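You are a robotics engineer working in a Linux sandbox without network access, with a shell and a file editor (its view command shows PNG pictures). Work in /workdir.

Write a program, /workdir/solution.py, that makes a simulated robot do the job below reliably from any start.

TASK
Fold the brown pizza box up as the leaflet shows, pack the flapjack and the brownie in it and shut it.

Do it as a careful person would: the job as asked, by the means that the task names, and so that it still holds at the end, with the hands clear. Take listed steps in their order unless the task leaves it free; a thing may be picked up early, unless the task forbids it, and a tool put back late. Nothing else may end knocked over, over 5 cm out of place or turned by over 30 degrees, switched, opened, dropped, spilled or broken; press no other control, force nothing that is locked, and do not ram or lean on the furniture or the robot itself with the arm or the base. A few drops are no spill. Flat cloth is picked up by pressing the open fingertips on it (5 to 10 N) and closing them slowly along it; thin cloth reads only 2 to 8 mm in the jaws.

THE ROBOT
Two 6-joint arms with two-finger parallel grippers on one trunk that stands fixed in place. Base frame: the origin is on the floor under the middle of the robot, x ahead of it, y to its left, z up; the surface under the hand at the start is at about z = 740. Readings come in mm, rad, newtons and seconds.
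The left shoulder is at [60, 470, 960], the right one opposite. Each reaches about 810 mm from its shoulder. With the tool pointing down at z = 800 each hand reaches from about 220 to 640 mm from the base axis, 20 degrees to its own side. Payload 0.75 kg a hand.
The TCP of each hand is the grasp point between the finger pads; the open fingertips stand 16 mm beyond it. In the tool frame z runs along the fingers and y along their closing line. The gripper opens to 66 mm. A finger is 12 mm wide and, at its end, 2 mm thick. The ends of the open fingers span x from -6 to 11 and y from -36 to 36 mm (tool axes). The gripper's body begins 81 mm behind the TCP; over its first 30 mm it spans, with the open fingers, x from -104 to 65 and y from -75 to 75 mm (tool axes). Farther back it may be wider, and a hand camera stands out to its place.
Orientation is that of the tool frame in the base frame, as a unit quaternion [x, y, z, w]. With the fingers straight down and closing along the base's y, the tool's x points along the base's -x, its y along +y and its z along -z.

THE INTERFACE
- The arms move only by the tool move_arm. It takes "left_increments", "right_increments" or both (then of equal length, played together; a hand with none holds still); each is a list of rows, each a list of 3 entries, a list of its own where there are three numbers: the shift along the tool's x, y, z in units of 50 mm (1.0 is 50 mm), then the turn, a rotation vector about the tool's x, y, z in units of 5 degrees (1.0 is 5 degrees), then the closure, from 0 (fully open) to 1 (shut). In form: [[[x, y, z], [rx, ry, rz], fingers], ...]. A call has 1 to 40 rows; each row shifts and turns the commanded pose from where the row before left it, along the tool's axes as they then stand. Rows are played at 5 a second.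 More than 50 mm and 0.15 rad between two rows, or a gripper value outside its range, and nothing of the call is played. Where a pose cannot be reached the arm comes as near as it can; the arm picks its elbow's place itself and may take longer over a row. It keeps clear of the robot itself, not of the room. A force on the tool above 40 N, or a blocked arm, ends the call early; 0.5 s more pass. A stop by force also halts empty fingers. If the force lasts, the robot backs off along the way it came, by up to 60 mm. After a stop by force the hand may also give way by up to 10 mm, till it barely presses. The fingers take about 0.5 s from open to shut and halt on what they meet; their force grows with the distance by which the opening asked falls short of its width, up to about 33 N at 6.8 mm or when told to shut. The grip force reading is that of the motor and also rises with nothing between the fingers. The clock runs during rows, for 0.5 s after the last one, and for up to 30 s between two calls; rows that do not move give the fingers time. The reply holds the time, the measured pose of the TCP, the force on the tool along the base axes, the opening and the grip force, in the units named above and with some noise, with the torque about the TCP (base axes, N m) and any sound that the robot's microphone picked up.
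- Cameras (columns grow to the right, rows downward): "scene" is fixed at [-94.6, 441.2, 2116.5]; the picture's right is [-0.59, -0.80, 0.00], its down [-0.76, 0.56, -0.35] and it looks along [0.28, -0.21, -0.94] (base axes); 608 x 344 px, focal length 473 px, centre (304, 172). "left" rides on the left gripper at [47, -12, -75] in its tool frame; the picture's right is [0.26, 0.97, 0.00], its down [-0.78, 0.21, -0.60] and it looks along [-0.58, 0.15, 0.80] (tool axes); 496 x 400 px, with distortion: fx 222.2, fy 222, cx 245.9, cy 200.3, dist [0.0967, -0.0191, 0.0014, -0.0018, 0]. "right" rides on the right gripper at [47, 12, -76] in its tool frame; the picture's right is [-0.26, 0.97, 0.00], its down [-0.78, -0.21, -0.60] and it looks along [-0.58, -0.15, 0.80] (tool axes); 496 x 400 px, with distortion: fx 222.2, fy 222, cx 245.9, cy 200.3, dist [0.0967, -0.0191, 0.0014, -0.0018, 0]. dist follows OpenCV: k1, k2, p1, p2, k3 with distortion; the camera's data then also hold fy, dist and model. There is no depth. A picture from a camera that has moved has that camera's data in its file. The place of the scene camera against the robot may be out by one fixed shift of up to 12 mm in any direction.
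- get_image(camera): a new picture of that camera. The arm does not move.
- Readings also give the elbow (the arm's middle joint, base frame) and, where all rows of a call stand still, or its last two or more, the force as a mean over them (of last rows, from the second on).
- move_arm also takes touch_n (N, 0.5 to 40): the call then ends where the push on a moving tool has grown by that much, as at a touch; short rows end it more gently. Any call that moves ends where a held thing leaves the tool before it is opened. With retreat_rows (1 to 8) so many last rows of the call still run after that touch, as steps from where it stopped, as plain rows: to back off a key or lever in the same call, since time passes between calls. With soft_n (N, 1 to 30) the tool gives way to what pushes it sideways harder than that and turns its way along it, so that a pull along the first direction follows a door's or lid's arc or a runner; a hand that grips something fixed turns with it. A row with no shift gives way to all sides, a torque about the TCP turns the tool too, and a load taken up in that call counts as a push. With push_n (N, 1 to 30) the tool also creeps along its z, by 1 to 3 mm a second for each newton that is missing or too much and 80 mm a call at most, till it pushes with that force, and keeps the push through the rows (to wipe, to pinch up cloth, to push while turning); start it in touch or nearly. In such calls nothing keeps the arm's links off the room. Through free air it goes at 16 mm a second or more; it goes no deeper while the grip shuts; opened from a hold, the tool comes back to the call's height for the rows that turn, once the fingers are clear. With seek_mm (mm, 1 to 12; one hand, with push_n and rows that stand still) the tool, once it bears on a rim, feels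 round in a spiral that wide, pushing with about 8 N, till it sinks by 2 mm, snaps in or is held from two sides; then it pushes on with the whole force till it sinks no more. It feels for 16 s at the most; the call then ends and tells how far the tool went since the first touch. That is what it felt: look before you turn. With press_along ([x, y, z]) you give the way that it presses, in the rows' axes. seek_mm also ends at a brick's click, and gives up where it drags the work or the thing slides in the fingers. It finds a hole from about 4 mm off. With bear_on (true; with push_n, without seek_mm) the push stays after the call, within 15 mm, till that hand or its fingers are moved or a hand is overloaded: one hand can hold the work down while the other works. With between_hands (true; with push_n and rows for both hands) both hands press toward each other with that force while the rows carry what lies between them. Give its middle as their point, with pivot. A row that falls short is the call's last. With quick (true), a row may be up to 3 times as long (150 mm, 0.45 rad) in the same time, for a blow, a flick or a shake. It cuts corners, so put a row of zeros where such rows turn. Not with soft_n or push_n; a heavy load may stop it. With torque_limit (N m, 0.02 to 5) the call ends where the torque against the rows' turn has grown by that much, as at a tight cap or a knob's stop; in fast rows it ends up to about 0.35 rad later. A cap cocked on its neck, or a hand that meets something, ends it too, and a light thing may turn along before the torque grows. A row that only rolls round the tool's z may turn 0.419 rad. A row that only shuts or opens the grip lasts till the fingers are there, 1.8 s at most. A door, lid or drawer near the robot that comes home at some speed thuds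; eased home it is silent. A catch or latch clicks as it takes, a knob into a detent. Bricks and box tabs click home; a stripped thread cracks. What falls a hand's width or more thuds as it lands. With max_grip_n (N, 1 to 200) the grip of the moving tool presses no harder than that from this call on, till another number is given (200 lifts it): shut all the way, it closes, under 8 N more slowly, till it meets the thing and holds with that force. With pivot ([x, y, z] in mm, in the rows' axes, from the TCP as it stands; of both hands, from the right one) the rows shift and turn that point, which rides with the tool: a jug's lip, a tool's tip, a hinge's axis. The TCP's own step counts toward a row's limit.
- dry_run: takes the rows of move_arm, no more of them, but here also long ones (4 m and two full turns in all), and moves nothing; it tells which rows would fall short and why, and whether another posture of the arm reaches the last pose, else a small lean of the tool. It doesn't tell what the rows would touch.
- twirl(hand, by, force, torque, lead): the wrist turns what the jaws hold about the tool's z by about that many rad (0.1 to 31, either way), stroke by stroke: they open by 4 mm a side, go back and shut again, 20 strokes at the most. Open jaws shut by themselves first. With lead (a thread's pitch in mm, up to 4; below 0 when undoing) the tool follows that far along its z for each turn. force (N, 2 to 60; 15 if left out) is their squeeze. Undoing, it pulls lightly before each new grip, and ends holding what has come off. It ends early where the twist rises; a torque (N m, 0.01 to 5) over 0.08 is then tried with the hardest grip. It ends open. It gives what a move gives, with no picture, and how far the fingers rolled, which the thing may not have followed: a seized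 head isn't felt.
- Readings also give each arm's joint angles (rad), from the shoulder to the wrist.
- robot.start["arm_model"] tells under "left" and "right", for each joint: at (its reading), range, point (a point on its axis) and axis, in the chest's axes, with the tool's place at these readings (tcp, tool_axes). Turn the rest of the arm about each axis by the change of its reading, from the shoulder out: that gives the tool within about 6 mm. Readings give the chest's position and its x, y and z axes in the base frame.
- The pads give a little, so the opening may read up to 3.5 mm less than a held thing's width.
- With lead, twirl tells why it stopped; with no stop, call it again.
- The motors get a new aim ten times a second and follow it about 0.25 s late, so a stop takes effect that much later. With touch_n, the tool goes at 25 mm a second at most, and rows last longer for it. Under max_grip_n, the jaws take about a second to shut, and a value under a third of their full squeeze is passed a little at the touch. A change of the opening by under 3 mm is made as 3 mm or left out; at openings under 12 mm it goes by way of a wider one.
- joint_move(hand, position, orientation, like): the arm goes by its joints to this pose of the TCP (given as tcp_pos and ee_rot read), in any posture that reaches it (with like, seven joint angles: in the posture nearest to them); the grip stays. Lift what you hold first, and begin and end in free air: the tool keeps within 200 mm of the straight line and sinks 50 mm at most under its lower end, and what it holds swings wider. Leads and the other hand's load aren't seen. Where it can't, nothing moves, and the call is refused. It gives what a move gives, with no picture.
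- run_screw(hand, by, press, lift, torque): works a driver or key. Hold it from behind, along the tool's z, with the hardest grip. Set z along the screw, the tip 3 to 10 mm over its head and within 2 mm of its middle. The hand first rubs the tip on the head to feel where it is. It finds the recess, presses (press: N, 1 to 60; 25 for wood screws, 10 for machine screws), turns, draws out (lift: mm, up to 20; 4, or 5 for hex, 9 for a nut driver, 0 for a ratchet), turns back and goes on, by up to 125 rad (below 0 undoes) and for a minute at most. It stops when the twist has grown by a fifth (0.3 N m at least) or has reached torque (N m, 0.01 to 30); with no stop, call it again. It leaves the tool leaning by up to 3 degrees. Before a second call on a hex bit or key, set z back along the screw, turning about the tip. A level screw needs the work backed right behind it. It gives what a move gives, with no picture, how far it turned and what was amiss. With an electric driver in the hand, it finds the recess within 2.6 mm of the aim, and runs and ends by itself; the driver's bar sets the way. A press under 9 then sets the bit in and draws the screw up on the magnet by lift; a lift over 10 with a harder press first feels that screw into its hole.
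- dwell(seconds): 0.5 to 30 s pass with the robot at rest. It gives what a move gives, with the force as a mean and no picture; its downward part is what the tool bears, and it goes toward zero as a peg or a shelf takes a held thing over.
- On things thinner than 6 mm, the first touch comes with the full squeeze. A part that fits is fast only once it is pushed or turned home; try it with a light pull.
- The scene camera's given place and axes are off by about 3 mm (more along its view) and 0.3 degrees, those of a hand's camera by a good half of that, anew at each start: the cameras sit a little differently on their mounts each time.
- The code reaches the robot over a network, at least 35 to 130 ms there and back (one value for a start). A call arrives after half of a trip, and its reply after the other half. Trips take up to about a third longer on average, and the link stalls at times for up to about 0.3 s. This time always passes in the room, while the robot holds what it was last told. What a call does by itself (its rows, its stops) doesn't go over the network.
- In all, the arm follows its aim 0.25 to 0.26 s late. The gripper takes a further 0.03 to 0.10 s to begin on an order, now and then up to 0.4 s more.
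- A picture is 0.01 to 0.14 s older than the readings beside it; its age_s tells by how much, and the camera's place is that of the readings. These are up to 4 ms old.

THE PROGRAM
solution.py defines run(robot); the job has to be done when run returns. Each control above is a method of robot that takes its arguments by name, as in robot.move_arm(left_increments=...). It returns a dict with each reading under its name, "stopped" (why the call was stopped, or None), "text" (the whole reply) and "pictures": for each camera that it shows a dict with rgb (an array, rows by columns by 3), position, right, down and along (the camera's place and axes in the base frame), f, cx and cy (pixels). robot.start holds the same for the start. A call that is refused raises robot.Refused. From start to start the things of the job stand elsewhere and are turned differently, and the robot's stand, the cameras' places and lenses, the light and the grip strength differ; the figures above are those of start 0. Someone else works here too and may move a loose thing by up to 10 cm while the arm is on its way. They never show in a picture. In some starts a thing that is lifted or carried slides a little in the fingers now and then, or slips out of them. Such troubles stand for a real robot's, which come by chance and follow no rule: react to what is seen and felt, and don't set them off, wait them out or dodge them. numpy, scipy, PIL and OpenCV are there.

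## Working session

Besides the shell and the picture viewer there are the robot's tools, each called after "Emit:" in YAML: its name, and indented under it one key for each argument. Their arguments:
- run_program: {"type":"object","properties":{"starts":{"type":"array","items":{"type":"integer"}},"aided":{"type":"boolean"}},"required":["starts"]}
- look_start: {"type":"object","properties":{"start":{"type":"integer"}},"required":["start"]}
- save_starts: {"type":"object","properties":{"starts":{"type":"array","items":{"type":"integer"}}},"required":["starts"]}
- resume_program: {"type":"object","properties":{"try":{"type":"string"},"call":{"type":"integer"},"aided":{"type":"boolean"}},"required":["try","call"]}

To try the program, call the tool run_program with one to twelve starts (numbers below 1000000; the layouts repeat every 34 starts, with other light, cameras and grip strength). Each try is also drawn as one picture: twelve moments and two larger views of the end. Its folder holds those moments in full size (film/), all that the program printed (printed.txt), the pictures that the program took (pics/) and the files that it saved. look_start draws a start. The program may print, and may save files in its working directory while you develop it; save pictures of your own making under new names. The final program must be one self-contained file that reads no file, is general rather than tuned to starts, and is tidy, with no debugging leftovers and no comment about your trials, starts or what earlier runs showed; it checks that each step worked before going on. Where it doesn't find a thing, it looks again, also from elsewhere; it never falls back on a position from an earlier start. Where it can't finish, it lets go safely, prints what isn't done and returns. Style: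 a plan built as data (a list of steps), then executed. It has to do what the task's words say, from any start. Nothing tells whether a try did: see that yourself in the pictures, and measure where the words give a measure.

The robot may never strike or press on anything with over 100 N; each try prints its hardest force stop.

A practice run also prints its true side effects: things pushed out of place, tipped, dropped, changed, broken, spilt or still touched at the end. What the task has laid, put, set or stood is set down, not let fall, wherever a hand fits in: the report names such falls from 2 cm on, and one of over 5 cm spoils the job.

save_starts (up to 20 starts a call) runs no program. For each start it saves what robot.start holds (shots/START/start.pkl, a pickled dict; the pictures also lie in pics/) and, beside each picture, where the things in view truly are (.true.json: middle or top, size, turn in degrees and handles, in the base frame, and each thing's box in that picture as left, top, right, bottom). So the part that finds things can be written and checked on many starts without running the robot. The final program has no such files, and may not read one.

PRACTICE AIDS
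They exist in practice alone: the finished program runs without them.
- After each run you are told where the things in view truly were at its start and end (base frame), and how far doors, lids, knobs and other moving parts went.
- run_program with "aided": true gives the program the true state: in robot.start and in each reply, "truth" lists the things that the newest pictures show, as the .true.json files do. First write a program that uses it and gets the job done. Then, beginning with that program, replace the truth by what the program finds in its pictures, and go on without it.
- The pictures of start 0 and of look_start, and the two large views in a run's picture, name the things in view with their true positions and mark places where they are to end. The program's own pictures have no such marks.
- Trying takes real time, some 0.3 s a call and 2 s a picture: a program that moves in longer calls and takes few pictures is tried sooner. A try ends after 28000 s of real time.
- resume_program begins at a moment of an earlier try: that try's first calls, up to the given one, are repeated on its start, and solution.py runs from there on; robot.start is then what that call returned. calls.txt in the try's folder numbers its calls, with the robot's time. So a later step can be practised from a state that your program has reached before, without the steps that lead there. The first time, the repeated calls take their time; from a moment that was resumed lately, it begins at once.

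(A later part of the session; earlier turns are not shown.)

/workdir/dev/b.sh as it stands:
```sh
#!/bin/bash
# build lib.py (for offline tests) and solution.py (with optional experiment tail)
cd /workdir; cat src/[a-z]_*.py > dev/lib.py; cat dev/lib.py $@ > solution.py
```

```bash
cd /workdir; cat src/d_vision.py
```

```text
# ---------------------------------------------------------------- seeing

LEAFLET_WIDTH, LEAFLET_HEIGHT, LEAFLET_LEAN = 420.0, 265.0, 27.0
TABLE_FRONT, TABLE_BACK, TABLE_END = -450.0, 250.0, 650.0     # the table's edges, from the leaflet's lower edge
CELL = 4.0
MAP_X, MAP_Y = np.arange(-100, 1100, CELL), np.arange(-700, 1150, CELL)
MAP = grid(MAP_X, MAP_Y).reshape(len(MAP_X), len(MAP_Y), 2)


class View:
    """A picture and the camera that took it."""

    def __init__(self, picture, arm=None):
        self.lens, self.arm = picture, arm
        self.read_q = arm.solve(arm.seat @ camera_pose(picture) @ inv(arm.mount))[0] if arm else None
        self.rgb = picture['rgb'].astype(np.float32)
        total = self.rgb.sum(2)
        self.brown = cv2.GaussianBlur((self.rgb[..., 0] - self.rgb[..., 2]) / (total + 30), (0, 0), .8)
        self.light = cv2.GaussianBlur(total / 3, (0, 0), .8)
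        self.dark = .45 * np.percentile(self.light, 70)
        for side in (1, -1) if arm else ():
            self.hide((FINGER_CORNERS + [0, arm.width / 2, 0]) * [1, side, 1], arm.mount)

    def hide(self, corners, pose):
        """Black out what lies behind a body with these corners."""
        for image in (self.light, self.brown):
            cv2.fillConvexPoly(image, cv2.convexHull(self.project(corners, pose).astype(np.int32)), 0)

    def of_bar(self, bar, box):
        """A copy in which this bar is browner than card, and the raised panels of the box are blacked out."""
        view, lit = copy(self), self.light > self.dark
        grey = np.percentile(self.brown[lit], 15)
        logs = np.log(cv2.GaussianBlur(self.rgb, (0, 0), 1) + 4)
        *weights, constant = TINTS[bar.name]
        tint = (logs - np.median(logs[lit & (self.brown <= grey + .01)], 0)) @ weights + constant
        view.alike = ndimage.grey_closing(np.minimum(vote(tint, .5, .3), vote(self.brown, grey + .06, .03)), 3)
        view.brown = self.brown + .04 * cv2.GaussianBlur(view.alike, (0, 0), .6)
        view.light = np.where(self.brown > grey + .08, np.maximum(self.light, self.dark + 1), self.light)
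        for outline in BOX.outlines(box.state):
            if outline[:, 2].max() > TABLE + 20:
                view.hide(outline, self.pose)
        return view

    def hide_balls(self, balls):
        around = unit(grid(*[(-1, 0, 1)] * 3))
        for ball in placed(inv(self.pose), balls):
            if ball[2] > 1.5 * ball[3]:
                self.hide(ball[:3] + ball[3] * around, np.eye(4))

    @property
    def pose(self):
        if self.arm is None:
            return camera_pose(self.lens)
        return self.arm.forward(self.read_q + self.arm.offset) @ self.arm.camera

    def project(self, points, pose):
        d = apply(inv(pose), points)
        depth = np.maximum(d[..., 2], 1)
        x, y = d[..., 0] / depth, d[..., 1] / depth
        k1, k2, p1, p2, _ = self.lens.get('dist', [0] * 5)
        r2 = np.minimum(x * x + y * y, 3)
        radial, near = 1 + k1 * r2 + k2 * r2 * r2, r2 < 3
        x, y = (x * radial + near * (2 * p1 * x * y + p2 * (r2 + 2 * x * x)),
                y * radial + near * (2 * p2 * x * y + p1 * (r2 + 2 * y * y)))
        f, fy = self.lens['f'], self.lens.get('fy', self.lens['f'])
        return np.stack([x * f + self.lens['cx'], y * fy + self.lens['cy']], -1).clip(-3e4, 3e4)

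    def in_the_open(self, points):
        """Which points the robot's plate does not hide."""
        eye = self.pose[:3, 3]
        crossing = points + (eye - points) * (PLATE_TOP - 15 - TABLE) / max(eye[2] - TABLE, 120)
        return (crossing[..., 0] > PLATE_FRONT - 10) | (abs(crossing[..., 1]) > PLATE_END - 10)

    def silhouette(self, shape, state, pose):
        mask = np.zeros(self.light.shape, np.uint8)
        for part, border in zip(shape.parts(state), shape.border):
            for z in np.linspace(0, shape.thickness, 2 + int(shape.thickness / 4)):
                corners = self.project(apply(part, with_column(border, z)), pose)
                cv2.fillPoly(mask, [np.round(corners * 16).astype(np.int32)], 1, shift=4)
        return mask

    def agreement(self, shape, states, pose):
        """For each state of a thing, the brown pixels that it covers less the grey ones."""
        masks, lit = np.array([self.silhouette(shape, state, pose) for state in states]), self.light > self.dark
        level = (np.median(self.brown[lit & masks.all(0)]) + np.percentile(self.brown[lit], 15)) / 2
        return (masks * lit * vote(self.brown, level, .03)).sum((1, 2))

    def from_above(self, image, height=0.0):
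        """The image laid out on the map of the table; not a number where it shows nothing."""
        points = with_column(MAP.reshape(-1, 2), TABLE + height)
        pixels = self.project(points, self.pose)
        pixels[~self.in_the_open(points)] = -9
        pixels = pixels.reshape(MAP.shape).astype(np.float32)
        return cv2.remap(image, pixels, None, cv2.INTER_LINEAR, borderValue=[np.nan] * 3)


def sample(image, pixels, outside=np.nan):
    return ndimage.map_coordinates(image, [pixels[..., 1], pixels[..., 0]], output=float, order=1, cval=outside)


def match_outline(view, shape, state, pose, reach):
    """Look for the step from brown to grey across the shape's silhouette, up to so many pixels off.

    Gives the points of the rim that ought to show, their panels, the way outward in the picture,
    and the pixels where the step was found (not a number where none was).
    """
    parts = shape.parts(state)[shape.owner]

    def world(points, z):
        return apply(parts, with_column(points, z)[:, None])[:, 0]

    def pixels(points, z):
        return view.project(world(points, z), pose)

    middle = pixels(shape.rim, shape.thickness / 2)
    along = pixels(shape.rim + shape.normal[:, ::-1] * [-1, 1], shape.thickness / 2) - middle
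    outward = unit(along[:, ::-1] * [-1, 1])
    facing = ((pixels(shape.rim + shape.normal, shape.thickness / 2) - middle) * outward).sum(1)
    outward *= np.sign(facing)[:, None]
    height = shape.thickness * (((pixels(shape.rim, shape.thickness) - middle) * outward).sum(1) > 0)
    at = pixels(shape.rim, height)
    covered = view.silhouette(shape, state, pose)
    shows = (abs(facing) > .12 * norm(along, axis=1)) & view.in_the_open(world(shape.rim, 0))
    for step in (2, 4):
        shows &= sample(covered, at + step * outward, 1) < .3
    shows &= (sample(view.light, at + 3 * outward, 0) > view.dark) & (sample(view.light, at - 3 * outward, 0) > 0)
    at, outward = at[shows], outward[shows]

    steps = np.arange(-reach - 3, reach + 3.1, .5)
    line = at[:, None] + outward[:, None] * steps[:, None]
    brown, light = sample(view.brown, line), sample(view.light, line)
    clear = (brown[:, :-12] - brown[:, 12:] > .06) & (light[:, 12:] > view.dark)
    slope = np.where(clear, brown[:, 4:-8] - brown[:, 8:-4], 0)
    best, each = slope.argmax(1).clip(1, slope.shape[1] - 2), np.arange(len(at))
    before, peak, after = (slope[each, best + k] for k in (-1, 0, 1))
    found = (peak > .025) & (peak >= np.maximum(before, after))
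    off = steps[6:-6][best] + .25 * (before - after) / np.minimum(before - 2 * peak + after, -1e-9)
    target = at + outward * np.where(found, off, np.nan)[:, None]
    return with_column(shape.rim, height)[shows], shape.owner[shows], outward, target


@dataclass
class Fit:
    state: np.ndarray
    cov: np.ndarray
    camera: np.ndarray
    camera_cov: np.ndarray
    due: int                           # points of the rim that ought to lie on an edge in the picture
    hits: int                          # those that do

    @property
    def share(self):
        return self.hits / max(self.due, 1)


def fit_outline(view, shape, state, cov, camera_spread, reaches):
    """The state of a thing and the pose of the camera that best explain its silhouette in a picture."""
    size, pose = len(state), view.pose
    start = np.r_[state, np.zeros(6)]
    prior = np.diag(np.r_[np.zeros(size), np.asarray(camera_spread, float) ** -2])
    prior[:size, :size] = inv(cov)
    x, information, misses = start.copy(), prior, np.zeros(0)
    for reach in reaches:
        points, owner, outward, target = match_outline(view, shape, x[:size], pose @ from_vector(x[size:]), reach)
        found = np.isfinite(target[:, 0])
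        misses = np.full(len(found), np.inf)
        if found.sum() < 8:
            break
        noise = max(.8, reach / 3)
        for _ in range(3):
            trials = x + .01 * np.vstack([np.zeros(len(x)), np.eye(len(x))])
            world = apply(shape.parts(trials[:, :size])[:, owner[found]], points[found, None])[..., 0, :]
            cameras = pose @ np.array([from_vector(v) for v in trials[:, size:]])
            errors = ((view.project(world, cameras) - target[found]) * outward[found]).sum(-1)
            slopes = (errors[1:] - errors[0]) / .01
            weights = 1 / (1 + (errors[0] / max(.6, reach / 5)) ** 2) / noise ** 2
            information = prior + (slopes * weights) @ slopes.T
            x -= np.linalg.solve(information, slopes @ (weights * errors[0]) + prior @ (x - start))
        misses[found] = abs(errors[0])
    cov = inv(information)
    return Fit(x[:size], cov[:size, :size], pose @ from_vector(x[size:]), cov[size:, size:], len(misses),
               int((misses < 1.3).sum()))


def table_map(views):
    """Colours on the map, as multiples of the table's own; not a number where no picture shows anything."""
    layers = [np.full(MAP.shape[:2] + (3,), np.nan)]
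    for view in views:
        brown, light, rgb = map(view.from_above, (view.brown, view.light, view.rgb))
        lit = (light > view.dark) & (norm(MAP - [400, 100], axis=-1) < 450)
        if lit.sum() > 300:
            grey = np.percentile(brown[lit], 20)
            shown = (light > view.dark) | (brown > grey + .1)
            layers.append(np.where(shown[..., None], rgb / np.median(rgb[lit & (brown <= grey + .01)], 0), np.nan))
    layers = np.sort(layers, 0)
    count = np.isfinite(layers).sum(0, keepdims=True)
    return sum(np.take_along_axis(layers, k, 0)[0] for k in (count // 2, (count - 1) // 2)) / 2


def brownness(colours):
    return (colours[..., 0] - colours[..., 2]) / (colours.sum(-1) + 1e-6)


def vote(values, level, width):
    """From -1 well below the level to 1 well above it, and 0 where nothing is known."""
    return np.nan_to_num(np.clip((values - level) / width, -1, 1)).astype(np.float32)


def best_places(evidence, stencil, yaws, count, spacing):
    """The places (score, x, y, yaw) where a stencil, given for each yaw, agrees best with a map."""
    scores = np.array([cv2.filter2D(evidence, -1, stencil(yaw), borderType=cv2.BORDER_CONSTANT) for yaw in yaws])
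    places = []
    for _ in range(count):
        k, i, j = np.unravel_index(scores.argmax(), scores.shape)
        places.append((scores[k, i, j], MAP_X[i], MAP_Y[j], yaws[k]))
        alike = abs(wrap(yaws - yaws[k])) < spacing[1]
        scores[alike[:, None, None] & (norm(MAP - MAP[i, j], axis=-1) < spacing[0])] = -np.inf
    return places


def footprint_stencil(shape, angles, fringe):
    """Weights that add up to 1 over the shape as seen from above, and to -1 over a fringe round it."""
    def stencil(yaw):
        borders = [outline[:, 1::-1] / CELL for outline in shape.outlines(shape.state(angles, (0, 0, yaw)))]
        half = int(max(abs(b).max() for b in borders) + fringe / CELL + 2)
        inside = np.zeros((2 * half + 1,) * 2, np.uint8)
        for border in borders:
            cv2.fillPoly(inside, [np.round((border + half) * 16).astype(np.int32)], 1, shift=4)
        around = (ndimage.distance_transform_edt(1 - inside) <= fringe / CELL) & (inside == 0)
        return (inside / inside.sum() - around / around.sum()).astype(np.float32)
    return stencil


WIDE = (30, 30, 20, 12, 8, 5, 3, 3)
NARROW = (10, 10, 6, 4, 3, 3)
SCENE = [7, 7, 7, .3, .3, .3]          # how far a camera's pose may be out: the scene's,
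LOOSE = [12, 12, 12, 4, 4, 4]          # a hand's before its arm is calibrated,
TIGHT = [1, 1, 1, .2, .2, .2]          # and after


def find_box(views, guesses, yaws, hand_spread):
    """The box, folded by one of these sets of angles, or None. The first view is the scene's."""
    evidence = vote(brownness(table_map(views)), .09, .03)
    best, most = None, 60
    for angles in guesses:
        for _, *place in best_places(evidence, footprint_stencil(BOX, angles, 40), yaws, 4, (60, 40)):
            box, score = Thing(BOX, place), 0
            box.expect_place(place, 25, 6)
            box.expect_angles({name: angle for name, angle in angles.items() if angle}, 3)
            for view in views:
                search = (hand_spread, WIDE) if view.arm else (SCENE, NARROW)
                fit = fit_outline(view, BOX, box.state, box.cov, *search)
                score += fit.hits * fit.share ** 2
                if fit.hits > 25 and fit.share > .45:
                    box.state, box.cov = fit.state, fit.cov
            if score > most:
                best, most = box, score
    return best


def find_leaflet(colours):
    """A frame at the middle of the leaflet's lower edge, or None."""
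    def stencil(yaw):
        cells = grid(*[np.arange(-70, 71) * CELL] * 2)
        deep, along = (cells @ turn('z', yaw)[:2, :2]).T
        within = abs(along) < LEAFLET_WIDTH / 2
        paper = within & (deep > 0) & (deep < 14)
        front = within & (deep < 0) & (deep > -24)
        ends = ~within & (abs(along) < LEAFLET_WIDTH / 2 + 50) & (abs(deep) < 14)
        weights = paper / paper.sum() - (front / front.sum() + ends / ends.sum()) / 2
        return weights.reshape(141, 141).astype(np.float32)

    score, *place = best_places(vote(colours[..., 2], 1.25, .2), stencil, np.arange(-90, 91, 1.5), 1, (0, 0))[0]
    return on_table(*place) if score > 1 else None


def likeliest_place(views, room, bar):
    """Where on the table the views show most of a bar, and how well: 2 at best."""
    cells = with_column(MAP.reshape(-1, 2), TABLE)
    deep, along, _ = apply(inv(room.leaflet), cells).T
    beyond = (deep > -5) & (abs(along) < LEAFLET_WIDTH / 2 + deep / 3) | (room.support(cells) < -25)
    layers = []
    for view in views:
        view = view.of_bar(bar, room.box)
        layers.append(view.from_above(np.where(view.light > view.dark, view.alike, np.nan), BAR.thickness - 2))
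    evidence = np.nansum(layers, 0) / np.isfinite(layers).sum(0).clip(1)
    evidence[beyond.reshape(evidence.shape)] = -1
    stencil = footprint_stencil(BAR, {}, 16)
    score, *place = best_places(evidence.astype(np.float32), stencil, np.arange(-90, 90, 6.), 1, (0, 0))[0]
    return place, score


def find_bar(views, room, bar):
    """Look for a bar in the views. Tells whether a hand's camera shows it."""
    place, score = likeliest_place(views, room, bar)
    found = Thing(BAR, place).roughly(8, 6)
    for view in views if score > .9 else ():
        fit = fit_outline(view.of_bar(bar, room.box), BAR, found.state, found.cov, TIGHT, NARROW)
        if view.arm and fit.hits >= 20 and fit.share > .55:
            found.state, found.cov, bar.lost = fit.state, fit.cov, False
            room.put(bar, fit.state[:3])
    return not bar.lost


def calibrate(arms, views, blank):
    """Find joint offsets and camera mounts by which all hand views agree on the flat blank. Tells whether they do."""
    joints, camera, seat = [1, .4, .55, 3, 1.8, 3], [1.3, 1.3, 3, .15, .15, .15], [4.5, 4.5, 1.5, .25, .25]
    spread = np.r_[np.tile(joints + camera + seat, 2), 30, 30, 6]
    place = blank.state[:3].copy()
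    x = np.zeros(len(spread))

    def adopt(x):
        for arm, part in zip(arms, x[:-3].reshape(2, -1)):
            arm.offset, arm.camera = part[:6].copy(), arm.mount @ from_vector(part[6:12])
            arm.seat = shift(*arm.shoulder) @ from_vector(np.r_[part[12:], 0]) @ shift(*-arm.shoulder)
        blank.expect_place(place + x[-3:], .01, .001)

    def misfits(x):
        adopt(x)
        return np.concatenate([x / spread] + [weight @ to_vector(inv(blank.pose @ seen) @ view.pose)
                                              for view, seen, weight in sights])

    for reaches in (WIDE, WIDE[2:], NARROW):
        adopt(x)
        sights = []
        for view in views:
            fit = fit_outline(view, BOX, blank.state, blank.cov, [20, 20, 20, 5, 5, 5], reaches)
            if fit.hits > 40 and fit.share > .55:
                cov = fit.camera_cov + np.diag([.4] * 3 + [.1] * 3) ** 2
                sights.append((view, inv(blank.pose) @ fit.camera, np.linalg.cholesky(inv(cov)).T))
        result = optimize.least_squares(misfits, x, loss='soft_l1', f_scale=2, x_scale=spread)
        x = result.x
    adopt(x)
    agree = [view.arm for view in views if fit_outline(view, BOX, blank.state, blank.cov, TIGHT, (3, 3)).share > .6]
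    return len(agree) >= .75 * len(views) and all(agree.count(arm) >= 4 for arm in arms)
```

```bash
cd /workdir; dev/b.sh; awk 'length>120' solution.py | wc -l; grep -n "open(\|pickle\|truth\|debug\|TODO" solution.py; python3 -m pyflakes solution.py 2>&1 | head; md5sum solution.py; wc solution.py; cp solution.py dev/solution_083.py
```

```text
0
557:    def in_the_open(self, points):
581:        pixels[~self.in_the_open(points)] = -9
612:    shows = (abs(facing) > .12 * norm(along, axis=1)) & view.in_the_open(world(shape.rim, 0))
python3.13: No module named pyflakes
e0d8356c93454c8b1f4025a071a7dff6  solution.py
  2502  14748 118322 solution.py
```

Emit:
run_program:
  starts: [114,115,116,117,118,119,120,121,122,123,124,125]

```text
start 114: the program ran to its end; ended at 1152 s after 428 calls; force stops 0; side effects: none; picture: runs/083_start114/film.png
truly, at the start (base frame, mm): brown pizza box middle [330.0, 9.0, 741.0], turned 0.0 degrees; flapjack middle [257.0, -355.0, 748.0], turned -143.0 degrees; brown pizza box inside top [330.0, 11.0, 743.0], turned 0.0 degrees; brownie middle [443.0, -264.0, 748.0], turned -76.0 degrees; brown pizza box right side middle [445.0, 10.0, 741.0], turned to -0.0 degrees (shut 90.0, open 0.0); brown pizza box back wall middle [329.0, 129.0, 741.0], turned to -0.0 degrees (shut 90.0, open 0.0); brown pizza box front wall middle [330.0, -111.0, 741.0], turned to -0.0 degrees (shut 90.0, open 0.0); brown pizza box right back ear middle [444.0, 127.0, 741.0], turned to 0.0 degrees (shut 90.0, open 0.0); brown pizza box left side middle [214.0, 9.0, 741.0], turned to 0.0 degrees (shut 90.0, open 0.0); brown pizza box right front ear middle [445.0, -108.0, 741.0], turned to -0.0 degrees (shut 90.0, open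 0.0); brown pizza box wall top middle [330.0, -143.0, 741.0], turned to -0.0 degrees (shut 90.0, open 0.0); brown pizza box left back ear middle [214.0, 126.0, 741.0], turned to 0.0 degrees (shut 90.0, open 0.0); brown pizza box left front ear middle [215.0, -109.0, 741.0], turned to -0.0 degrees (shut 90.0, open 0.0); brown pizza box inner wall middle [330.0, -174.0, 741.0], turned to -0.0 degrees (shut 90.0, open 0.0); brown pizza box lid middle [329.0, 244.0, 741.0], turned to 0.0 degrees (shut 90.0, open 0.0); leaflet middle [662.0, 91.0, 873.0], turned -91.0 degrees
truly, at the end (base frame, mm): 
truly, parts that move: brown pizza box right side turns from 90 (shut) to 0 (open) degrees: -0 at the start, -0 to 159.8 on the way, 89.9 at the end; brown pizza box back wall turns from 90 (shut) to 0 (open) degrees: -0 at the start, -0.7 to 90.4 on the way, 87.9 at the end; brown pizza box front wall turns from 90 (shut) to 0 (open) degrees: -0 at the start, -2.1 to 90.5 on the way, 89.5 at the end; brown pizza box right back ear turns from 90 (shut) to 0 (open) degrees: 0 at the start, -74.2 to 149.9 on the way, 89.5 at the end; brown pizza box left side turns from 90 (shut) to 0 (open) degrees: 0 at the start, 0 to 152.5 on the way, 90 at the end; brown pizza box right front ear turns from 90 (shut) to 0 (open) degrees: -0 at the start, -74.3 to 150.6 on the way, 89.6 at the end; brown pizza box wall top turns from 90 (shut) to 0 (open) degrees: -0 at the start, -0.2 to 98.1 on the way, 83.2 at the end; brown pizza box left back ear turns from 90 (shut) to 0 (open) degrees: 0 at the start, -50.4 to 148.6 on the way, 89.5 at the end
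The box is folded, packed and shut.

start 115: the program ran to its end; ended at 1438 s after 513 calls; force stops 0; side effects: none; picture: runs/083_start115/film.png
truly, at the start (base frame, mm): brown pizza box middle [356.0, 283.0, 741.0], turned 70.0 degrees; flapjack middle [552.0, -57.0, 748.0], turned 36.0 degrees; brown pizza box inside top [355.0, 283.0, 743.0], turned 70.0 degrees; brownie middle [621.0, 117.0, 748.0], turned 0.0 degrees; brown pizza box front wall middle [470.0, 242.0, 741.0], turned to -0.0 degrees (shut 90.0, open 0.0); brown pizza box right side middle [396.0, 391.0, 741.0], turned to -0.0 degrees (shut 90.0, open 0.0); brown pizza box wall top middle [499.0, 231.0, 741.0], turned to -0.0 degrees (shut 90.0, open 0.0); brown pizza box left side middle [317.0, 174.0, 741.0], turned to 0.0 degrees (shut 90.0, open 0.0); brown pizza box right front ear middle [506.0, 351.0, 741.0], turned to -0.0 degrees (shut 90.0, open 0.0); brown pizza box back wall middle [243.0, 324.0, 741.0], turned to -0.0 degrees (shut 90.0, open 0.0); brown pizza box left front ear middle [428.0, 134.0, 741.0], turned to -0.0 degrees (shut 90.0, open 0.0); brown pizza box inner wall middle [529.0, 220.0, 741.0], turned to -0.0 degrees (shut 90.0, open 0.0); leaflet middle [512.0, 528.0, 873.0], turned -42.0 degrees; brown pizza box right back ear middle [285.0, 431.0, 741.0], turned to 0.0 degrees (shut 90.0, open 0.0); brown pizza box left back ear middle [207.0, 215.0, 741.0], turned to 0.0 degrees (shut 90.0, open 0.0); brown pizza box lid middle [135.0, 363.0, 741.0], turned to 0.0 degrees (shut 90.0, open 0.0)
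truly, at the end (base frame, mm): leaflet middle [512.0, 528.0, 873.0], turned -42.0 degrees
truly, parts that move: brown pizza box front wall turns from 90 (shut) to 0 (open) degrees: -0 at the start, -3 to 90.5 on the way, 89.6 at the end; brown pizza box right side turns from 90 (shut) to 0 (open) degrees: -0 at the start, -0 to 158.6 on the way, 89.8 at the end; brown pizza box wall top turns from 90 (shut) to 0 (open) degrees: -0 at the start, -0.2 to 98.1 on the way, 80.4 at the end; brown pizza box left side turns from 90 (shut) to 0 (open) degrees: 0 at the start, 0 to 155.3 on the way, 91 at the end; brown pizza box right front ear turns from 90 (shut) to 0 (open) degrees: -0 at the start, -70.4 to 152.2 on the way, 89.6 at the end; brown pizza box back wall turns from 90 (shut) to 0 (open) degrees: -0 at the start, -1.4 to 90.4 on the way, 87.9 at the end; brown pizza box left front ear turns from 90 (shut) to 0 (open) degrees: -0 at the start, -59.9 to 150.4 on the way, 89.6 at the end; brown pizza box inner wall turns from 90 (shut) to 0 (open) degrees: -0 at the start, -0 to 100.3 on the way, 98.7 at the end
fold up the right wall: stopped in row 6 (left hand): the held thing left the tool; the commanded pose is now the measured one
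pack the brownie: a thing is not where it was
The box is folded, packed and shut.

start 116: the program ran to its end; ended at 1285 s after 449 calls; force stops 0; side effects: none; picture: runs/083_start116/film.png
truly, at the start (base frame, mm): brown pizza box middle [433.0, 253.0, 741.0], turned 27.0 degrees; flapjack middle [319.0, -83.0, 748.0], turned 93.0 degrees; brown pizza box inside top [432.0, 255.0, 743.0], turned 27.0 degrees; brownie middle [489.0, -136.0, 748.0], turned -51.0 degrees; brown pizza box back wall middle [378.0, 360.0, 741.0], turned to -0.0 degrees (shut 90.0, open 0.0); brown pizza box right back ear middle [482.0, 410.0, 741.0], turned to 0.0 degrees (shut 90.0, open 0.0); brown pizza box right side middle [536.0, 306.0, 741.0], turned to -0.0 degrees (shut 90.0, open 0.0); brown pizza box left back ear middle [277.0, 306.0, 741.0], turned to 0.0 degrees (shut 90.0, open 0.0); brown pizza box left side middle [331.0, 201.0, 741.0], turned to 0.0 degrees (shut 90.0, open 0.0); brown pizza box lid middle [326.0, 463.0, 741.0], turned to 0.0 degrees (shut 90.0, open 0.0); brown pizza box front wall middle [488.0, 146.0, 741.0], turned to -0.0 degrees (shut 90.0, open 0.0); brown pizza box right lid wing middle [418.0, 513.0, 741.0], turned to 0.0 degrees (shut 90.0, open 0.0); brown pizza box right front ear middle [589.0, 201.0, 741.0], turned to -0.0 degrees (shut 90.0, open 0.0); brown pizza box wall top middle [502.0, 118.0, 741.0], turned to -0.0 degrees (shut 90.0, open 0.0); brown pizza box left front ear middle [384.0, 96.0, 741.0], turned to -0.0 degrees (shut 90.0, open 0.0); leaflet middle [740.0, 298.0, 873.0], turned -90.0 degrees
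truly, at the end (base frame, mm): 
truly, parts that move: brown pizza box back wall turns from 90 (shut) to 0 (open) degrees: -0 at the start, -1.1 to 90.4 on the way, 87.9 at the end; brown pizza box right back ear turns from 90 (shut) to 0 (open) degrees: 0 at the start, -74.6 to 150.7 on the way, 89.5 at the end; brown pizza box right side turns from 90 (shut) to 0 (open) degrees: -0 at the start, -0 to 159.9 on the way, 90 at the end; brown pizza box left back ear turns from 90 (shut) to 0 (open) degrees: 0 at the start, -52.7 to 146.7 on the way, 89.5 at the end; brown pizza box left side turns from 90 (shut) to 0 (open) degrees: 0 at the start, 0 to 153.2 on the way, 89.9 at the end; brown pizza box lid turns from 90 (shut) to 0 (open) degrees: 0 at the start, -0.9 to 94.3 on the way, 94.2 at the end; brown pizza box front wall turns from 90 (shut) to 0 (open) degrees: -0 at the start, -0 to 90.5 on the way, 89.6 at the end; brown pizza box right lid wing turns from 90 (shut) to 0 (open) degrees: 0 at the start, 0 to 163.2 on the way, 95.9 at the end
The box is folded, packed and shut.

start 117: the program ran to its end; ended at 1323 s after 467 calls; force stops 0; side effects: none; picture: runs/083_start117/film.png
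truly, at the start (base frame, mm): brown pizza box middle [369.0, 174.0, 741.0], turned 46.0 degrees; flapjack middle [570.0, -89.0, 748.0], turned -129.0 degrees; brown pizza box inside top [368.0, 175.0, 743.0], turned 46.0 degrees; brownie middle [635.0, 138.0, 748.0], turned -120.0 degrees; leaflet middle [497.0, 471.0, 873.0], turned -41.0 degrees; brown pizza box right side middle [449.0, 256.0, 741.0], turned to -0.0 degrees (shut 90.0, open 0.0); brown pizza box right back ear middle [364.0, 338.0, 741.0], turned to 0.0 degrees (shut 90.0, open 0.0); brown pizza box right front ear middle [534.0, 175.0, 741.0], turned to -0.0 degrees (shut 90.0, open 0.0); brown pizza box back wall middle [283.0, 257.0, 741.0], turned to -0.0 degrees (shut 90.0, open 0.0); brown pizza box left front ear middle [374.0, 9.0, 741.0], turned to -0.0 degrees (shut 90.0, open 0.0); brown pizza box right lid wing middle [270.0, 414.0, 741.0], turned to 0.0 degrees (shut 90.0, open 0.0); brown pizza box left side middle [289.0, 91.0, 741.0], turned to 0.0 degrees (shut 90.0, open 0.0); brown pizza box front wall middle [456.0, 90.0, 741.0], turned to -0.0 degrees (shut 90.0, open 0.0); brown pizza box wall top middle [479.0, 68.0, 741.0], turned to -0.0 degrees (shut 90.0, open 0.0); brown pizza box lid middle [200.0, 337.0, 741.0], turned to 0.0 degrees (shut 90.0, open 0.0); brown pizza box inner wall middle [501.0, 46.0, 741.0], turned to -0.0 degrees (shut 90.0, open 0.0)
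truly, at the end (base frame, mm): leaflet middle [497.0, 471.0, 873.0], turned -41.0 degrees
truly, parts that move: brown pizza box right side turns from 90 (shut) to 0 (open) degrees: -0 at the start, -0 to 158.6 on the way, 89.5 at the end; brown pizza box right back ear turns from 90 (shut) to 0 (open) degrees: 0 at the start, -70.5 to 149.7 on the way, 89.6 at the end; brown pizza box right front ear turns from 90 (shut) to 0 (open) degrees: -0 at the start, -70.5 to 149.6 on the way, 89.6 at the end; brown pizza box back wall turns from 90 (shut) to 0 (open) degrees: -0 at the start, -0.9 to 90.4 on the way, 90 at the end; brown pizza box left front ear turns from 90 (shut) to 0 (open) degrees: -0 at the start, -56.4 to 151.9 on the way, 89.6 at the end; brown pizza box right lid wing turns from 90 (shut) to 0 (open) degrees: 0 at the start, 0 to 159.2 on the way, 91.7 at the end; brown pizza box left side turns from 90 (shut) to 0 (open) degrees: 0 at the start, 0 to 154.2 on the way, 90.6 at the end; brown pizza box front wall turns from 90 (shut) to 0 (open) degrees: -0 at the start, -0.4 to 90.5 on the way, 89.6 at the end
The box is folded, packed and shut.

start 118: the program ran to its end; ended at 1202 s after 418 calls; force stops 0; side effects: none; picture: runs/083_start118/film.png
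truly, at the start (base frame, mm): brown pizza box middle [420.0, 144.0, 741.0], turned -3.0 degrees; flapjack middle [329.0, -164.0, 748.0], turned -96.0 degrees; brown pizza box inside top [420.0, 145.0, 743.0], turned -3.0 degrees; brownie middle [504.0, -155.0, 748.0], turned -126.0 degrees; brown pizza box back wall middle [426.0, 264.0, 741.0], turned to -0.0 degrees (shut 90.0, open 0.0); brown pizza box right back ear middle [541.0, 255.0, 741.0], turned to 0.0 degrees (shut 90.0, open 0.0); brown pizza box inner wall middle [410.0, -40.0, 741.0], turned to -0.0 degrees (shut 90.0, open 0.0); brown pizza box lid middle [432.0, 378.0, 741.0], turned to 0.0 degrees (shut 90.0, open 0.0); brown pizza box right lid wing middle [536.0, 376.0, 741.0], turned to 0.0 degrees (shut 90.0, open 0.0); brown pizza box left back ear middle [311.0, 267.0, 741.0], turned to 0.0 degrees (shut 90.0, open 0.0); brown pizza box wall top middle [412.0, -8.0, 741.0], turned to -0.0 degrees (shut 90.0, open 0.0); brown pizza box right side middle [535.0, 137.0, 741.0], turned to -0.0 degrees (shut 90.0, open 0.0); brown pizza box left lid wing middle [328.0, 387.0, 741.0], turned to 0.0 degrees (shut 90.0, open 0.0); brown pizza box front wall middle [413.0, 23.0, 741.0], turned to -0.0 degrees (shut 90.0, open 0.0); brown pizza box left side middle [305.0, 150.0, 741.0], turned to 0.0 degrees (shut 90.0, open 0.0); brown pizza box left front ear middle [299.0, 32.0, 741.0], turned to -0.0 degrees (shut 90.0, open 0.0)
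truly, at the end (base frame, mm): 
truly, parts that move: brown pizza box back wall turns from 90 (shut) to 0 (open) degrees: -0 at the start, -0.8 to 90.4 on the way, 87.9 at the end; brown pizza box right back ear turns from 90 (shut) to 0 (open) degrees: 0 at the start, -72.8 to 150.9 on the way, 89.5 at the end; brown pizza box inner wall turns from 90 (shut) to 0 (open) degrees: -0 at the start, -0 to 99.9 on the way, 97.4 at the end; brown pizza box lid turns from 90 (shut) to 0 (open) degrees: 0 at the start, -1.1 to 94.3 on the way, 94.3 at the end; brown pizza box right lid wing turns from 90 (shut) to 0 (open) degrees: 0 at the start, 0 to 160.2 on the way, 94.3 at the end; brown pizza box left back ear turns from 90 (shut) to 0 (open) degrees: 0 at the start, -48.2 to 146.9 on the way, 89.5 at the end; brown pizza box wall top turns from 90 (shut) to 0 (open) degrees: -0 at the start, -0.2 to 98.3 on the way, 81.8 at the end; brown pizza box right side turns from 90 (shut) to 0 (open) degrees: -0 at the start, -0 to 159.3 on the way, 90.8 at the end
The box is folded, packed and shut.

start 119: the program ran to its end; ended at 1345 s after 488 calls; force stops 0; side effects: none; picture: runs/083_start119/film.png
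truly, at the start (base frame, mm): brown pizza box middle [424.0, 237.0, 741.0], turned -2.0 degrees; flapjack middle [250.0, -48.0, 748.0], turned -3.0 degrees; brown pizza box inside top [424.0, 238.0, 743.0], turned -2.0 degrees; brownie middle [527.0, -109.0, 748.0], turned 0.0 degrees; brown pizza box inner wall middle [418.0, 53.0, 741.0], turned to -0.0 degrees (shut 90.0, open 0.0); brown pizza box wall top middle [419.0, 85.0, 741.0], turned to -0.0 degrees (shut 90.0, open 0.0); brown pizza box left side middle [309.0, 240.0, 741.0], turned to 0.0 degrees (shut 90.0, open 0.0); brown pizza box left front ear middle [305.0, 123.0, 741.0], turned to -0.0 degrees (shut 90.0, open 0.0); brown pizza box front wall middle [420.0, 116.0, 741.0], turned to -0.0 degrees (shut 90.0, open 0.0); brown pizza box left back ear middle [313.0, 358.0, 741.0], turned to 0.0 degrees (shut 90.0, open 0.0); brown pizza box right front ear middle [535.0, 115.0, 741.0], turned to -0.0 degrees (shut 90.0, open 0.0); brown pizza box back wall middle [428.0, 357.0, 741.0], turned to -0.0 degrees (shut 90.0, open 0.0); brown pizza box right side middle [539.0, 233.0, 741.0], turned to -0.0 degrees (shut 90.0, open 0.0); brown pizza box right back ear middle [543.0, 350.0, 741.0], turned to 0.0 degrees (shut 90.0, open 0.0); brown pizza box left lid wing middle [328.0, 479.0, 741.0], turned to 0.0 degrees (shut 90.0, open 0.0)
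truly, at the end (base frame, mm): 
truly, parts that move: brown pizza box inner wall turns from 90 (shut) to 0 (open) degrees: -0 at the start, -0 to 99.7 on the way, 98.6 at the end; brown pizza box wall top turns from 90 (shut) to 0 (open) degrees: -0 at the start, -0.2 to 98.3 on the way, 80.6 at the end; brown pizza box left side turns from 90 (shut) to 0 (open) degrees: 0 at the start, 0 to 150.7 on the way, 89.5 at the end; brown pizza box left front ear turns from 90 (shut) to 0 (open) degrees: -0 at the start, -43.7 to 150.5 on the way, 89.6 at the end; brown pizza box front wall turns from 90 (shut) to 0 (open) degrees: -0 at the start, -0.9 to 90.5 on the way, 89.6 at the end; brown pizza box left back ear turns from 90 (shut) to 0 (open) degrees: 0 at the start, -43.7 to 150.3 on the way, 89.6 at the end; brown pizza box right front ear turns from 90 (shut) to 0 (open) degrees: -0 at the start, -74.1 to 151.5 on the way, 89.6 at the end; brown pizza box back wall turns from 90 (shut) to 0 (open) degrees: -0 at the start, -0.8 to 90.4 on the way, 90 at the end
fold in the right front ear: a thing is not where it was
The box is folded, packed and shut.

start 120: the program ran to its end; ended at 1274 s after 470 calls; force stops 0; side effects: none; picture: runs/083_start120/film.png
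truly, at the start (base frame, mm): brown pizza box middle [378.0, 222.0, 741.0], turned 19.0 degrees; flapjack middle [313.0, -178.0, 748.0], turned 60.0 degrees; brown pizza box inside top [377.0, 224.0, 743.0], turned 19.0 degrees; brownie middle [447.0, -33.0, 748.0], turned 126.0 degrees; brown pizza box left front ear middle [307.0, 73.0, 741.0], turned to -0.0 degrees (shut 90.0, open 0.0); brown pizza box inner wall middle [437.0, 48.0, 741.0], turned to -0.0 degrees (shut 90.0, open 0.0); brown pizza box back wall middle [338.0, 336.0, 741.0], turned to -0.0 degrees (shut 90.0, open 0.0); brown pizza box wall top middle [427.0, 78.0, 741.0], turned to -0.0 degrees (shut 90.0, open 0.0); brown pizza box front wall middle [417.0, 108.0, 741.0], turned to -0.0 degrees (shut 90.0, open 0.0); brown pizza box left back ear middle [231.0, 296.0, 741.0], turned to 0.0 degrees (shut 90.0, open 0.0); brown pizza box right back ear middle [448.0, 370.0, 741.0], turned to 0.0 degrees (shut 90.0, open 0.0); brown pizza box lid middle [301.0, 444.0, 741.0], turned to 0.0 degrees (shut 90.0, open 0.0); brown pizza box left side middle [269.0, 184.0, 741.0], turned to 0.0 degrees (shut 90.0, open 0.0); brown pizza box right side middle [486.0, 259.0, 741.0], turned to -0.0 degrees (shut 90.0, open 0.0); brown pizza box left lid wing middle [201.0, 414.0, 741.0], turned to 0.0 degrees (shut 90.0, open 0.0); brown pizza box right lid wing middle [399.0, 482.0, 741.0], turned to 0.0 degrees (shut 90.0, open 0.0)
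truly, at the end (base frame, mm): 
truly, parts that move: brown pizza box left front ear turns from 90 (shut) to 0 (open) degrees: -0 at the start, -53.8 to 151.3 on the way, 89.6 at the end; brown pizza box inner wall turns from 90 (shut) to 0 (open) degrees: -0 at the start, -0 to 100.3 on the way, 97.4 at the end; brown pizza box back wall turns from 90 (shut) to 0 (open) degrees: -0 at the start, -0.6 to 90.4 on the way, 87.9 at the end; brown pizza box wall top turns from 90 (shut) to 0 (open) degrees: -0 at the start, -0 to 98.3 on the way, 81.8 at the end; brown pizza box front wall turns from 90 (shut) to 0 (open) degrees: -0 at the start, -0.8 to 90.5 on the way, 89.6 at the end; brown pizza box left back ear turns from 90 (shut) to 0 (open) degrees: 0 at the start, -53.7 to 148.2 on the way, 89.5 at the end; brown pizza box right back ear turns from 90 (shut) to 0 (open) degrees: 0 at the start, -70.6 to 150.3 on the way, 89.5 at the end; brown pizza box lid turns from 90 (shut) to 0 (open) degrees: 0 at the start, -0.9 to 94.3 on the way, 94.2 at the end
The box is folded, packed and shut.

start 121: the program ran to its end; ended at 1200 s after 433 calls; force stops 0; side effects: none; picture: runs/083_start121/film.png
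truly, at the start (base frame, mm): brown pizza box middle [298.0, 163.0, 741.0], turned 27.0 degrees; flapjack middle [318.0, -128.0, 748.0], turned 136.0 degrees; brown pizza box inside top [297.0, 164.0, 743.0], turned 27.0 degrees; brownie middle [525.0, -103.0, 748.0], turned -87.0 degrees; brown pizza box right side middle [400.0, 216.0, 741.0], turned to -0.0 degrees (shut 90.0, open 0.0); brown pizza box right back ear middle [346.0, 320.0, 741.0], turned to 0.0 degrees (shut 90.0, open 0.0); brown pizza box right front ear middle [454.0, 111.0, 741.0], turned to -0.0 degrees (shut 90.0, open 0.0); brown pizza box back wall middle [243.0, 269.0, 741.0], turned to -0.0 degrees (shut 90.0, open 0.0); brown pizza box front wall middle [353.0, 56.0, 741.0], turned to -0.0 degrees (shut 90.0, open 0.0); brown pizza box wall top middle [368.0, 27.0, 741.0], turned to -0.0 degrees (shut 90.0, open 0.0); brown pizza box left side middle [196.0, 109.0, 741.0], turned to 0.0 degrees (shut 90.0, open 0.0); brown pizza box inner wall middle [383.0, 0.0, 741.0], turned to -0.0 degrees (shut 90.0, open 0.0); brown pizza box right lid wing middle [281.0, 423.0, 741.0], turned to 0.0 degrees (shut 90.0, open 0.0); brown pizza box left front ear middle [250.0, 5.0, 741.0], turned to -0.0 degrees (shut 90.0, open 0.0); leaflet middle [665.0, 211.0, 873.0], turned -90.0 degrees; brown pizza box lid middle [190.0, 371.0, 741.0], turned to -0.0 degrees (shut 90.0, open 0.0)
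truly, at the end (base frame, mm): 
truly, parts that move: brown pizza box right side turns from 90 (shut) to 0 (open) degrees: -0 at the start, -0 to 157.9 on the way, 90 at the end; brown pizza box right back ear turns from 90 (shut) to 0 (open) degrees: 0 at the start, -67.9 to 145.2 on the way, 89.5 at the end; brown pizza box right front ear turns from 90 (shut) to 0 (open) degrees: -0 at the start, -67.9 to 150.7 on the way, 89.6 at the end; brown pizza box back wall turns from 90 (shut) to 0 (open) degrees: -0 at the start, -1.1 to 90.4 on the way, 87.8 at the end; brown pizza box front wall turns from 90 (shut) to 0 (open) degrees: -0 at the start, -1.7 to 90.5 on the way, 89.6 at the end; brown pizza box wall top turns from 90 (shut) to 0 (open) degrees: -0 at the start, -0.1 to 98 on the way, 80.7 at the end; brown pizza box left side turns from 90 (shut) to 0 (open) degrees: 0 at the start, 0 to 152 on the way, 89.7 at the end; brown pizza box inner wall turns from 90 (shut) to 0 (open) degrees: -0 at the start, -0 to 99.5 on the way, 98.4 at the end
The box is folded, packed and shut.

start 122: the program ran to its end; ended at 1205 s after 430 calls; force stops 0; side effects: none; picture: runs/083_start122/film.png
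truly, at the start (base frame, mm): brown pizza box middle [366.0, 70.0, 741.0], turned 1.0 degrees; flapjack middle [230.0, -237.0, 748.0], turned 90.0 degrees; brown pizza box inside top [366.0, 72.0, 743.0], turned 1.0 degrees; brownie middle [457.0, -251.0, 748.0], turned 156.0 degrees; brown pizza box left side middle [251.0, 68.0, 741.0], turned to 0.0 degrees (shut 90.0, open 0.0); brown pizza box back wall middle [363.0, 191.0, 741.0], turned to -0.0 degrees (shut 90.0, open 0.0); brown pizza box left back ear middle [248.0, 185.0, 741.0], turned to 0.0 degrees (shut 90.0, open 0.0); brown pizza box right side middle [481.0, 73.0, 741.0], turned to -0.0 degrees (shut 90.0, open 0.0); brown pizza box front wall middle [369.0, -50.0, 741.0], turned to -0.0 degrees (shut 90.0, open 0.0); brown pizza box left front ear middle [254.0, -50.0, 741.0], turned to -0.0 degrees (shut 90.0, open 0.0); brown pizza box right back ear middle [478.0, 191.0, 741.0], turned to 0.0 degrees (shut 90.0, open 0.0); brown pizza box inner wall middle [370.0, -113.0, 741.0], turned to -0.0 degrees (shut 90.0, open 0.0); brown pizza box wall top middle [369.0, -82.0, 741.0], turned to -0.0 degrees (shut 90.0, open 0.0); brown pizza box right front ear middle [484.0, -45.0, 741.0], turned to -0.0 degrees (shut 90.0, open 0.0); brown pizza box lid middle [360.0, 306.0, 741.0], turned to 0.0 degrees (shut 90.0, open 0.0); brown pizza box left lid wing middle [256.0, 307.0, 741.0], turned to 0.0 degrees (shut 90.0, open 0.0)
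truly, at the end (base frame, mm): 
truly, parts that move: brown pizza box left side turns from 90 (shut) to 0 (open) degrees: 0 at the start, 0 to 154.6 on the way, 90.1 at the end; brown pizza box back wall turns from 90 (shut) to 0 (open) degrees: -0 at the start, -2.5 to 90.4 on the way, 87.9 at the end; brown pizza box left back ear turns from 90 (shut) to 0 (open) degrees: 0 at the start, -57.7 to 148.3 on the way, 89.5 at the end; brown pizza box right side turns from 90 (shut) to 0 (open) degrees: -0 at the start, -0 to 159.9 on the way, 90.7 at the end; brown pizza box front wall turns from 90 (shut) to 0 (open) degrees: -0 at the start, -1.4 to 90.5 on the way, 89.6 at the end; brown pizza box left front ear turns from 90 (shut) to 0 (open) degrees: -0 at the start, -57.7 to 149.6 on the way, 89.6 at the end; brown pizza box right back ear turns from 90 (shut) to 0 (open) degrees: 0 at the start, -74.6 to 148.6 on the way, 89.5 at the end; brown pizza box inner wall turns from 90 (shut) to 0 (open) degrees: -0 at the start, -0 to 110 on the way, 96.7 at the end
The box is folded, packed and shut.

start 123: the program ran to its end; ended at 1405 s after 492 calls; force stops 0; side effects: none; picture: runs/083_start123/film.png
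truly, at the start (base frame, mm): brown pizza box middle [331.0, 264.0, 741.0], turned 29.0 degrees; flapjack middle [534.0, -30.0, 748.0], turned -161.0 degrees; brown pizza box inside top [330.0, 266.0, 743.0], turned 29.0 degrees; brownie middle [665.0, 211.0, 748.0], turned 167.0 degrees; leaflet middle [507.0, 527.0, 873.0], turned -44.0 degrees; brown pizza box right back ear middle [375.0, 423.0, 741.0], turned to 0.0 degrees (shut 90.0, open 0.0); brown pizza box right lid wing middle [307.0, 524.0, 741.0], turned to 0.0 degrees (shut 90.0, open 0.0); brown pizza box back wall middle [273.0, 369.0, 741.0], turned to -0.0 degrees (shut 90.0, open 0.0); brown pizza box lid middle [217.0, 470.0, 741.0], turned to 0.0 degrees (shut 90.0, open 0.0); brown pizza box right side middle [432.0, 320.0, 741.0], turned to -0.0 degrees (shut 90.0, open 0.0); brown pizza box left front ear middle [287.0, 105.0, 741.0], turned to -0.0 degrees (shut 90.0, open 0.0); brown pizza box lid flap middle [164.0, 567.0, 741.0], turned to 0.0 degrees (shut 90.0, open 0.0); brown pizza box left back ear middle [174.0, 311.0, 741.0], turned to 0.0 degrees (shut 90.0, open 0.0); brown pizza box left lid wing middle [124.0, 423.0, 741.0], turned to 0.0 degrees (shut 90.0, open 0.0); brown pizza box inner wall middle [420.0, 103.0, 741.0], turned to -0.0 degrees (shut 90.0, open 0.0); brown pizza box wall top middle [405.0, 131.0, 741.0], turned to -0.0 degrees (shut 90.0, open 0.0)
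truly, at the end (base frame, mm): leaflet middle [507.0, 527.0, 873.0], turned -44.0 degrees
truly, parts that move: brown pizza box right back ear turns from 90 (shut) to 0 (open) degrees: 0 at the start, -73 to 150.5 on the way, 89.5 at the end; brown pizza box right lid wing turns from 90 (shut) to 0 (open) degrees: 0 at the start, 0 to 161.3 on the way, 93.8 at the end; brown pizza box back wall turns from 90 (shut) to 0 (open) degrees: -0 at the start, -1.6 to 90.4 on the way, 87.8 at the end; brown pizza box lid turns from 90 (shut) to 0 (open) degrees: 0 at the start, -0.9 to 92.7 on the way, 92.7 at the end; brown pizza box right side turns from 90 (shut) to 0 (open) degrees: -0 at the start, -0 to 159.4 on the way, 89.8 at the end; brown pizza box left front ear turns from 90 (shut) to 0 (open) degrees: -0 at the start, -31.5 to 151.1 on the way, 89.6 at the end; brown pizza box lid flap turns from 90 (shut) to 0 (open) degrees: 0 at the start, 0 to 119.5 on the way, 87.1 at the end; brown pizza box left back ear turns from 90 (shut) to 0 (open) degrees: 0 at the start, -31.4 to 150.5 on the way, 89.5 at the end
fold up the flap: right hand out of reach, approached as far as the arm can: row 3 (row 3: the arm would meet the other arm; short by 13.0 mm and 0.017 rad)
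The box is folded, packed and shut.

start 124: the program ran to its end; ended at 1387 s after 483 calls; force stops 0; side effects: none; picture: runs/083_start124/film.png
truly, at the start (base frame, mm): brown pizza box middle [312.0, 10.0, 741.0], turned 31.0 degrees; flapjack middle [222.0, -338.0, 748.0], turned 59.0 degrees; brown pizza box inside top [311.0, 11.0, 743.0], turned 31.0 degrees; brownie middle [404.0, -273.0, 748.0], turned 59.0 degrees; brown pizza box left side middle [213.0, -50.0, 741.0], turned to 0.0 degrees (shut 90.0, open 0.0); brown pizza box front wall middle [374.0, -93.0, 741.0], turned to -0.0 degrees (shut 90.0, open 0.0); brown pizza box back wall middle [249.0, 113.0, 741.0], turned to -0.0 degrees (shut 90.0, open 0.0); brown pizza box left front ear middle [275.0, -150.0, 741.0], turned to -0.0 degrees (shut 90.0, open 0.0); brown pizza box right side middle [410.0, 70.0, 741.0], turned to -0.0 degrees (shut 90.0, open 0.0); brown pizza box wall top middle [391.0, -120.0, 741.0], turned to -0.0 degrees (shut 90.0, open 0.0); brown pizza box inner wall middle [407.0, -147.0, 741.0], turned to -0.0 degrees (shut 90.0, open 0.0); brown pizza box right front ear middle [471.0, -31.0, 741.0], turned to -0.0 degrees (shut 90.0, open 0.0); brown pizza box right back ear middle [349.0, 170.0, 741.0], turned to 0.0 degrees (shut 90.0, open 0.0); brown pizza box lid middle [190.0, 211.0, 741.0], turned to -0.0 degrees (shut 90.0, open 0.0); brown pizza box right lid wing middle [277.0, 268.0, 741.0], turned to 0.0 degrees (shut 90.0, open 0.0); leaflet middle [670.0, 80.0, 873.0], turned -89.0 degrees
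truly, at the end (base frame, mm): 
truly, parts that move: brown pizza box left side turns from 90 (shut) to 0 (open) degrees: 0 at the start, 0 to 154.3 on the way, 90.1 at the end; brown pizza box front wall turns from 90 (shut) to 0 (open) degrees: -0 at the start, -0.2 to 90.5 on the way, 89.6 at the end; brown pizza box back wall turns from 90 (shut) to 0 (open) degrees: -0 at the start, -0.9 to 90.4 on the way, 87.9 at the end; brown pizza box left front ear turns from 90 (shut) to 0 (open) degrees: -0 at the start, -56.6 to 151.4 on the way, 89.6 at the end; brown pizza box right side turns from 90 (shut) to 0 (open) degrees: -0 at the start, -0 to 158.2 on the way, 90.5 at the end; brown pizza box wall top turns from 90 (shut) to 0 (open) degrees: -0 at the start, -0.3 to 98 on the way, 79.9 at the end; brown pizza box inner wall turns from 90 (shut) to 0 (open) degrees: -0 at the start, -0 to 109.1 on the way, 99.3 at the end; brown pizza box right front ear turns from 90 (shut) to 0 (open) degrees: -0 at the start, -69.3 to 149.6 on the way, 89.6 at the end
fold up the right wall: a thing is not where it was
fold up the right wing: right hand out of reach, approached as far as the arm can: row 1 (row 1: joint 2 at its end (1 is at the shoulder); short by 29.0 mm and 0.052 rad)
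pack the flapjack: right hand out of reach, approached as far as the arm can: row 14 (row 14: the arm would meet the robot's body; short by 20.0 mm and 0.052 rad)
The box is folded, packed and shut.

start 125: the program ran to its end; ended at 1571 s after 553 calls; force stops 1, the hardest at 40 N; side effects: none; picture: runs/083_start125/film.png
truly, at the start (base frame, mm): brown pizza box middle [363.0, 223.0, 741.0], turned 73.0 degrees; flapjack middle [430.0, -41.0, 748.0], turned 67.0 degrees; brown pizza box inside top [361.0, 223.0, 743.0], turned 73.0 degrees; brownie middle [568.0, -34.0, 748.0], turned 169.0 degrees; leaflet middle [474.0, 523.0, 873.0], turned -46.0 degrees; brown pizza box right side middle [396.0, 333.0, 741.0], turned to -0.0 degrees (shut 90.0, open 0.0); brown pizza box right front ear middle [509.0, 299.0, 741.0], turned to -0.0 degrees (shut 90.0, open 0.0); brown pizza box left front ear middle [442.0, 78.0, 741.0], turned to -0.0 degrees (shut 90.0, open 0.0); brown pizza box left side middle [329.0, 113.0, 741.0], turned to 0.0 degrees (shut 90.0, open 0.0); brown pizza box front wall middle [478.0, 188.0, 741.0], turned to -0.0 degrees (shut 90.0, open 0.0); brown pizza box wall top middle [508.0, 178.0, 741.0], turned to -0.0 degrees (shut 90.0, open 0.0); brown pizza box back wall middle [248.0, 258.0, 741.0], turned to -0.0 degrees (shut 90.0, open 0.0); brown pizza box inner wall middle [539.0, 169.0, 741.0], turned to -0.0 degrees (shut 90.0, open 0.0); brown pizza box left back ear middle [217.0, 147.0, 741.0], turned to 0.0 degrees (shut 90.0, open 0.0); brown pizza box right lid wing middle [165.0, 392.0, 741.0], turned to 0.0 degrees (shut 90.0, open 0.0); brown pizza box lid middle [138.0, 291.0, 741.0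], turned to 0.0 degrees (shut 90.0, open 0.0)
truly, at the end (base frame, mm): leaflet middle [474.0, 523.0, 873.0], turned -46.0 degrees
truly, parts that move: brown pizza box right side turns from 90 (shut) to 0 (open) degrees: -0 at the start, -0 to 157.6 on the way, 89.7 at the end; brown pizza box right front ear turns from 90 (shut) to 0 (open) degrees: -0 at the start, -67.4 to 150.1 on the way, 89.6 at the end; brown pizza box left front ear turns from 90 (shut) to 0 (open) degrees: -0 at the start, -47.7 to 151.1 on the way, 89.6 at the end; brown pizza box left side turns from 90 (shut) to 0 (open) degrees: 0 at the start, 0 to 151.8 on the way, 90.2 at the end; brown pizza box front wall turns from 90 (shut) to 0 (open) degrees: -0 at the start, -0.4 to 90.5 on the way, 89.6 at the end; brown pizza box wall top turns from 90 (shut) to 0 (open) degrees: -0 at the start, -0.2 to 98.1 on the way, 81.6 at the end; brown pizza box back wall turns from 90 (shut) to 0 (open) degrees: -0 at the start, -0.8 to 90.4 on the way, 87.9 at the end; brown pizza box inner wall turns from 90 (shut) to 0 (open) degrees: -0 at the start, -0 to 99.8 on the way, 97.6 at the end
fold up the right wall: stopped in row 8 (right hand): the force on the tool passed its limit at 40 N (the readings are from after the stop); the commanded pose is now the measured one
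fold up the flap: right hand out of reach, approached as far as the arm can: row 3 (row 3: the arm would meet the other arm; short by 32.0 mm and 0.035 rad)
The box is folded, packed and shut.
```

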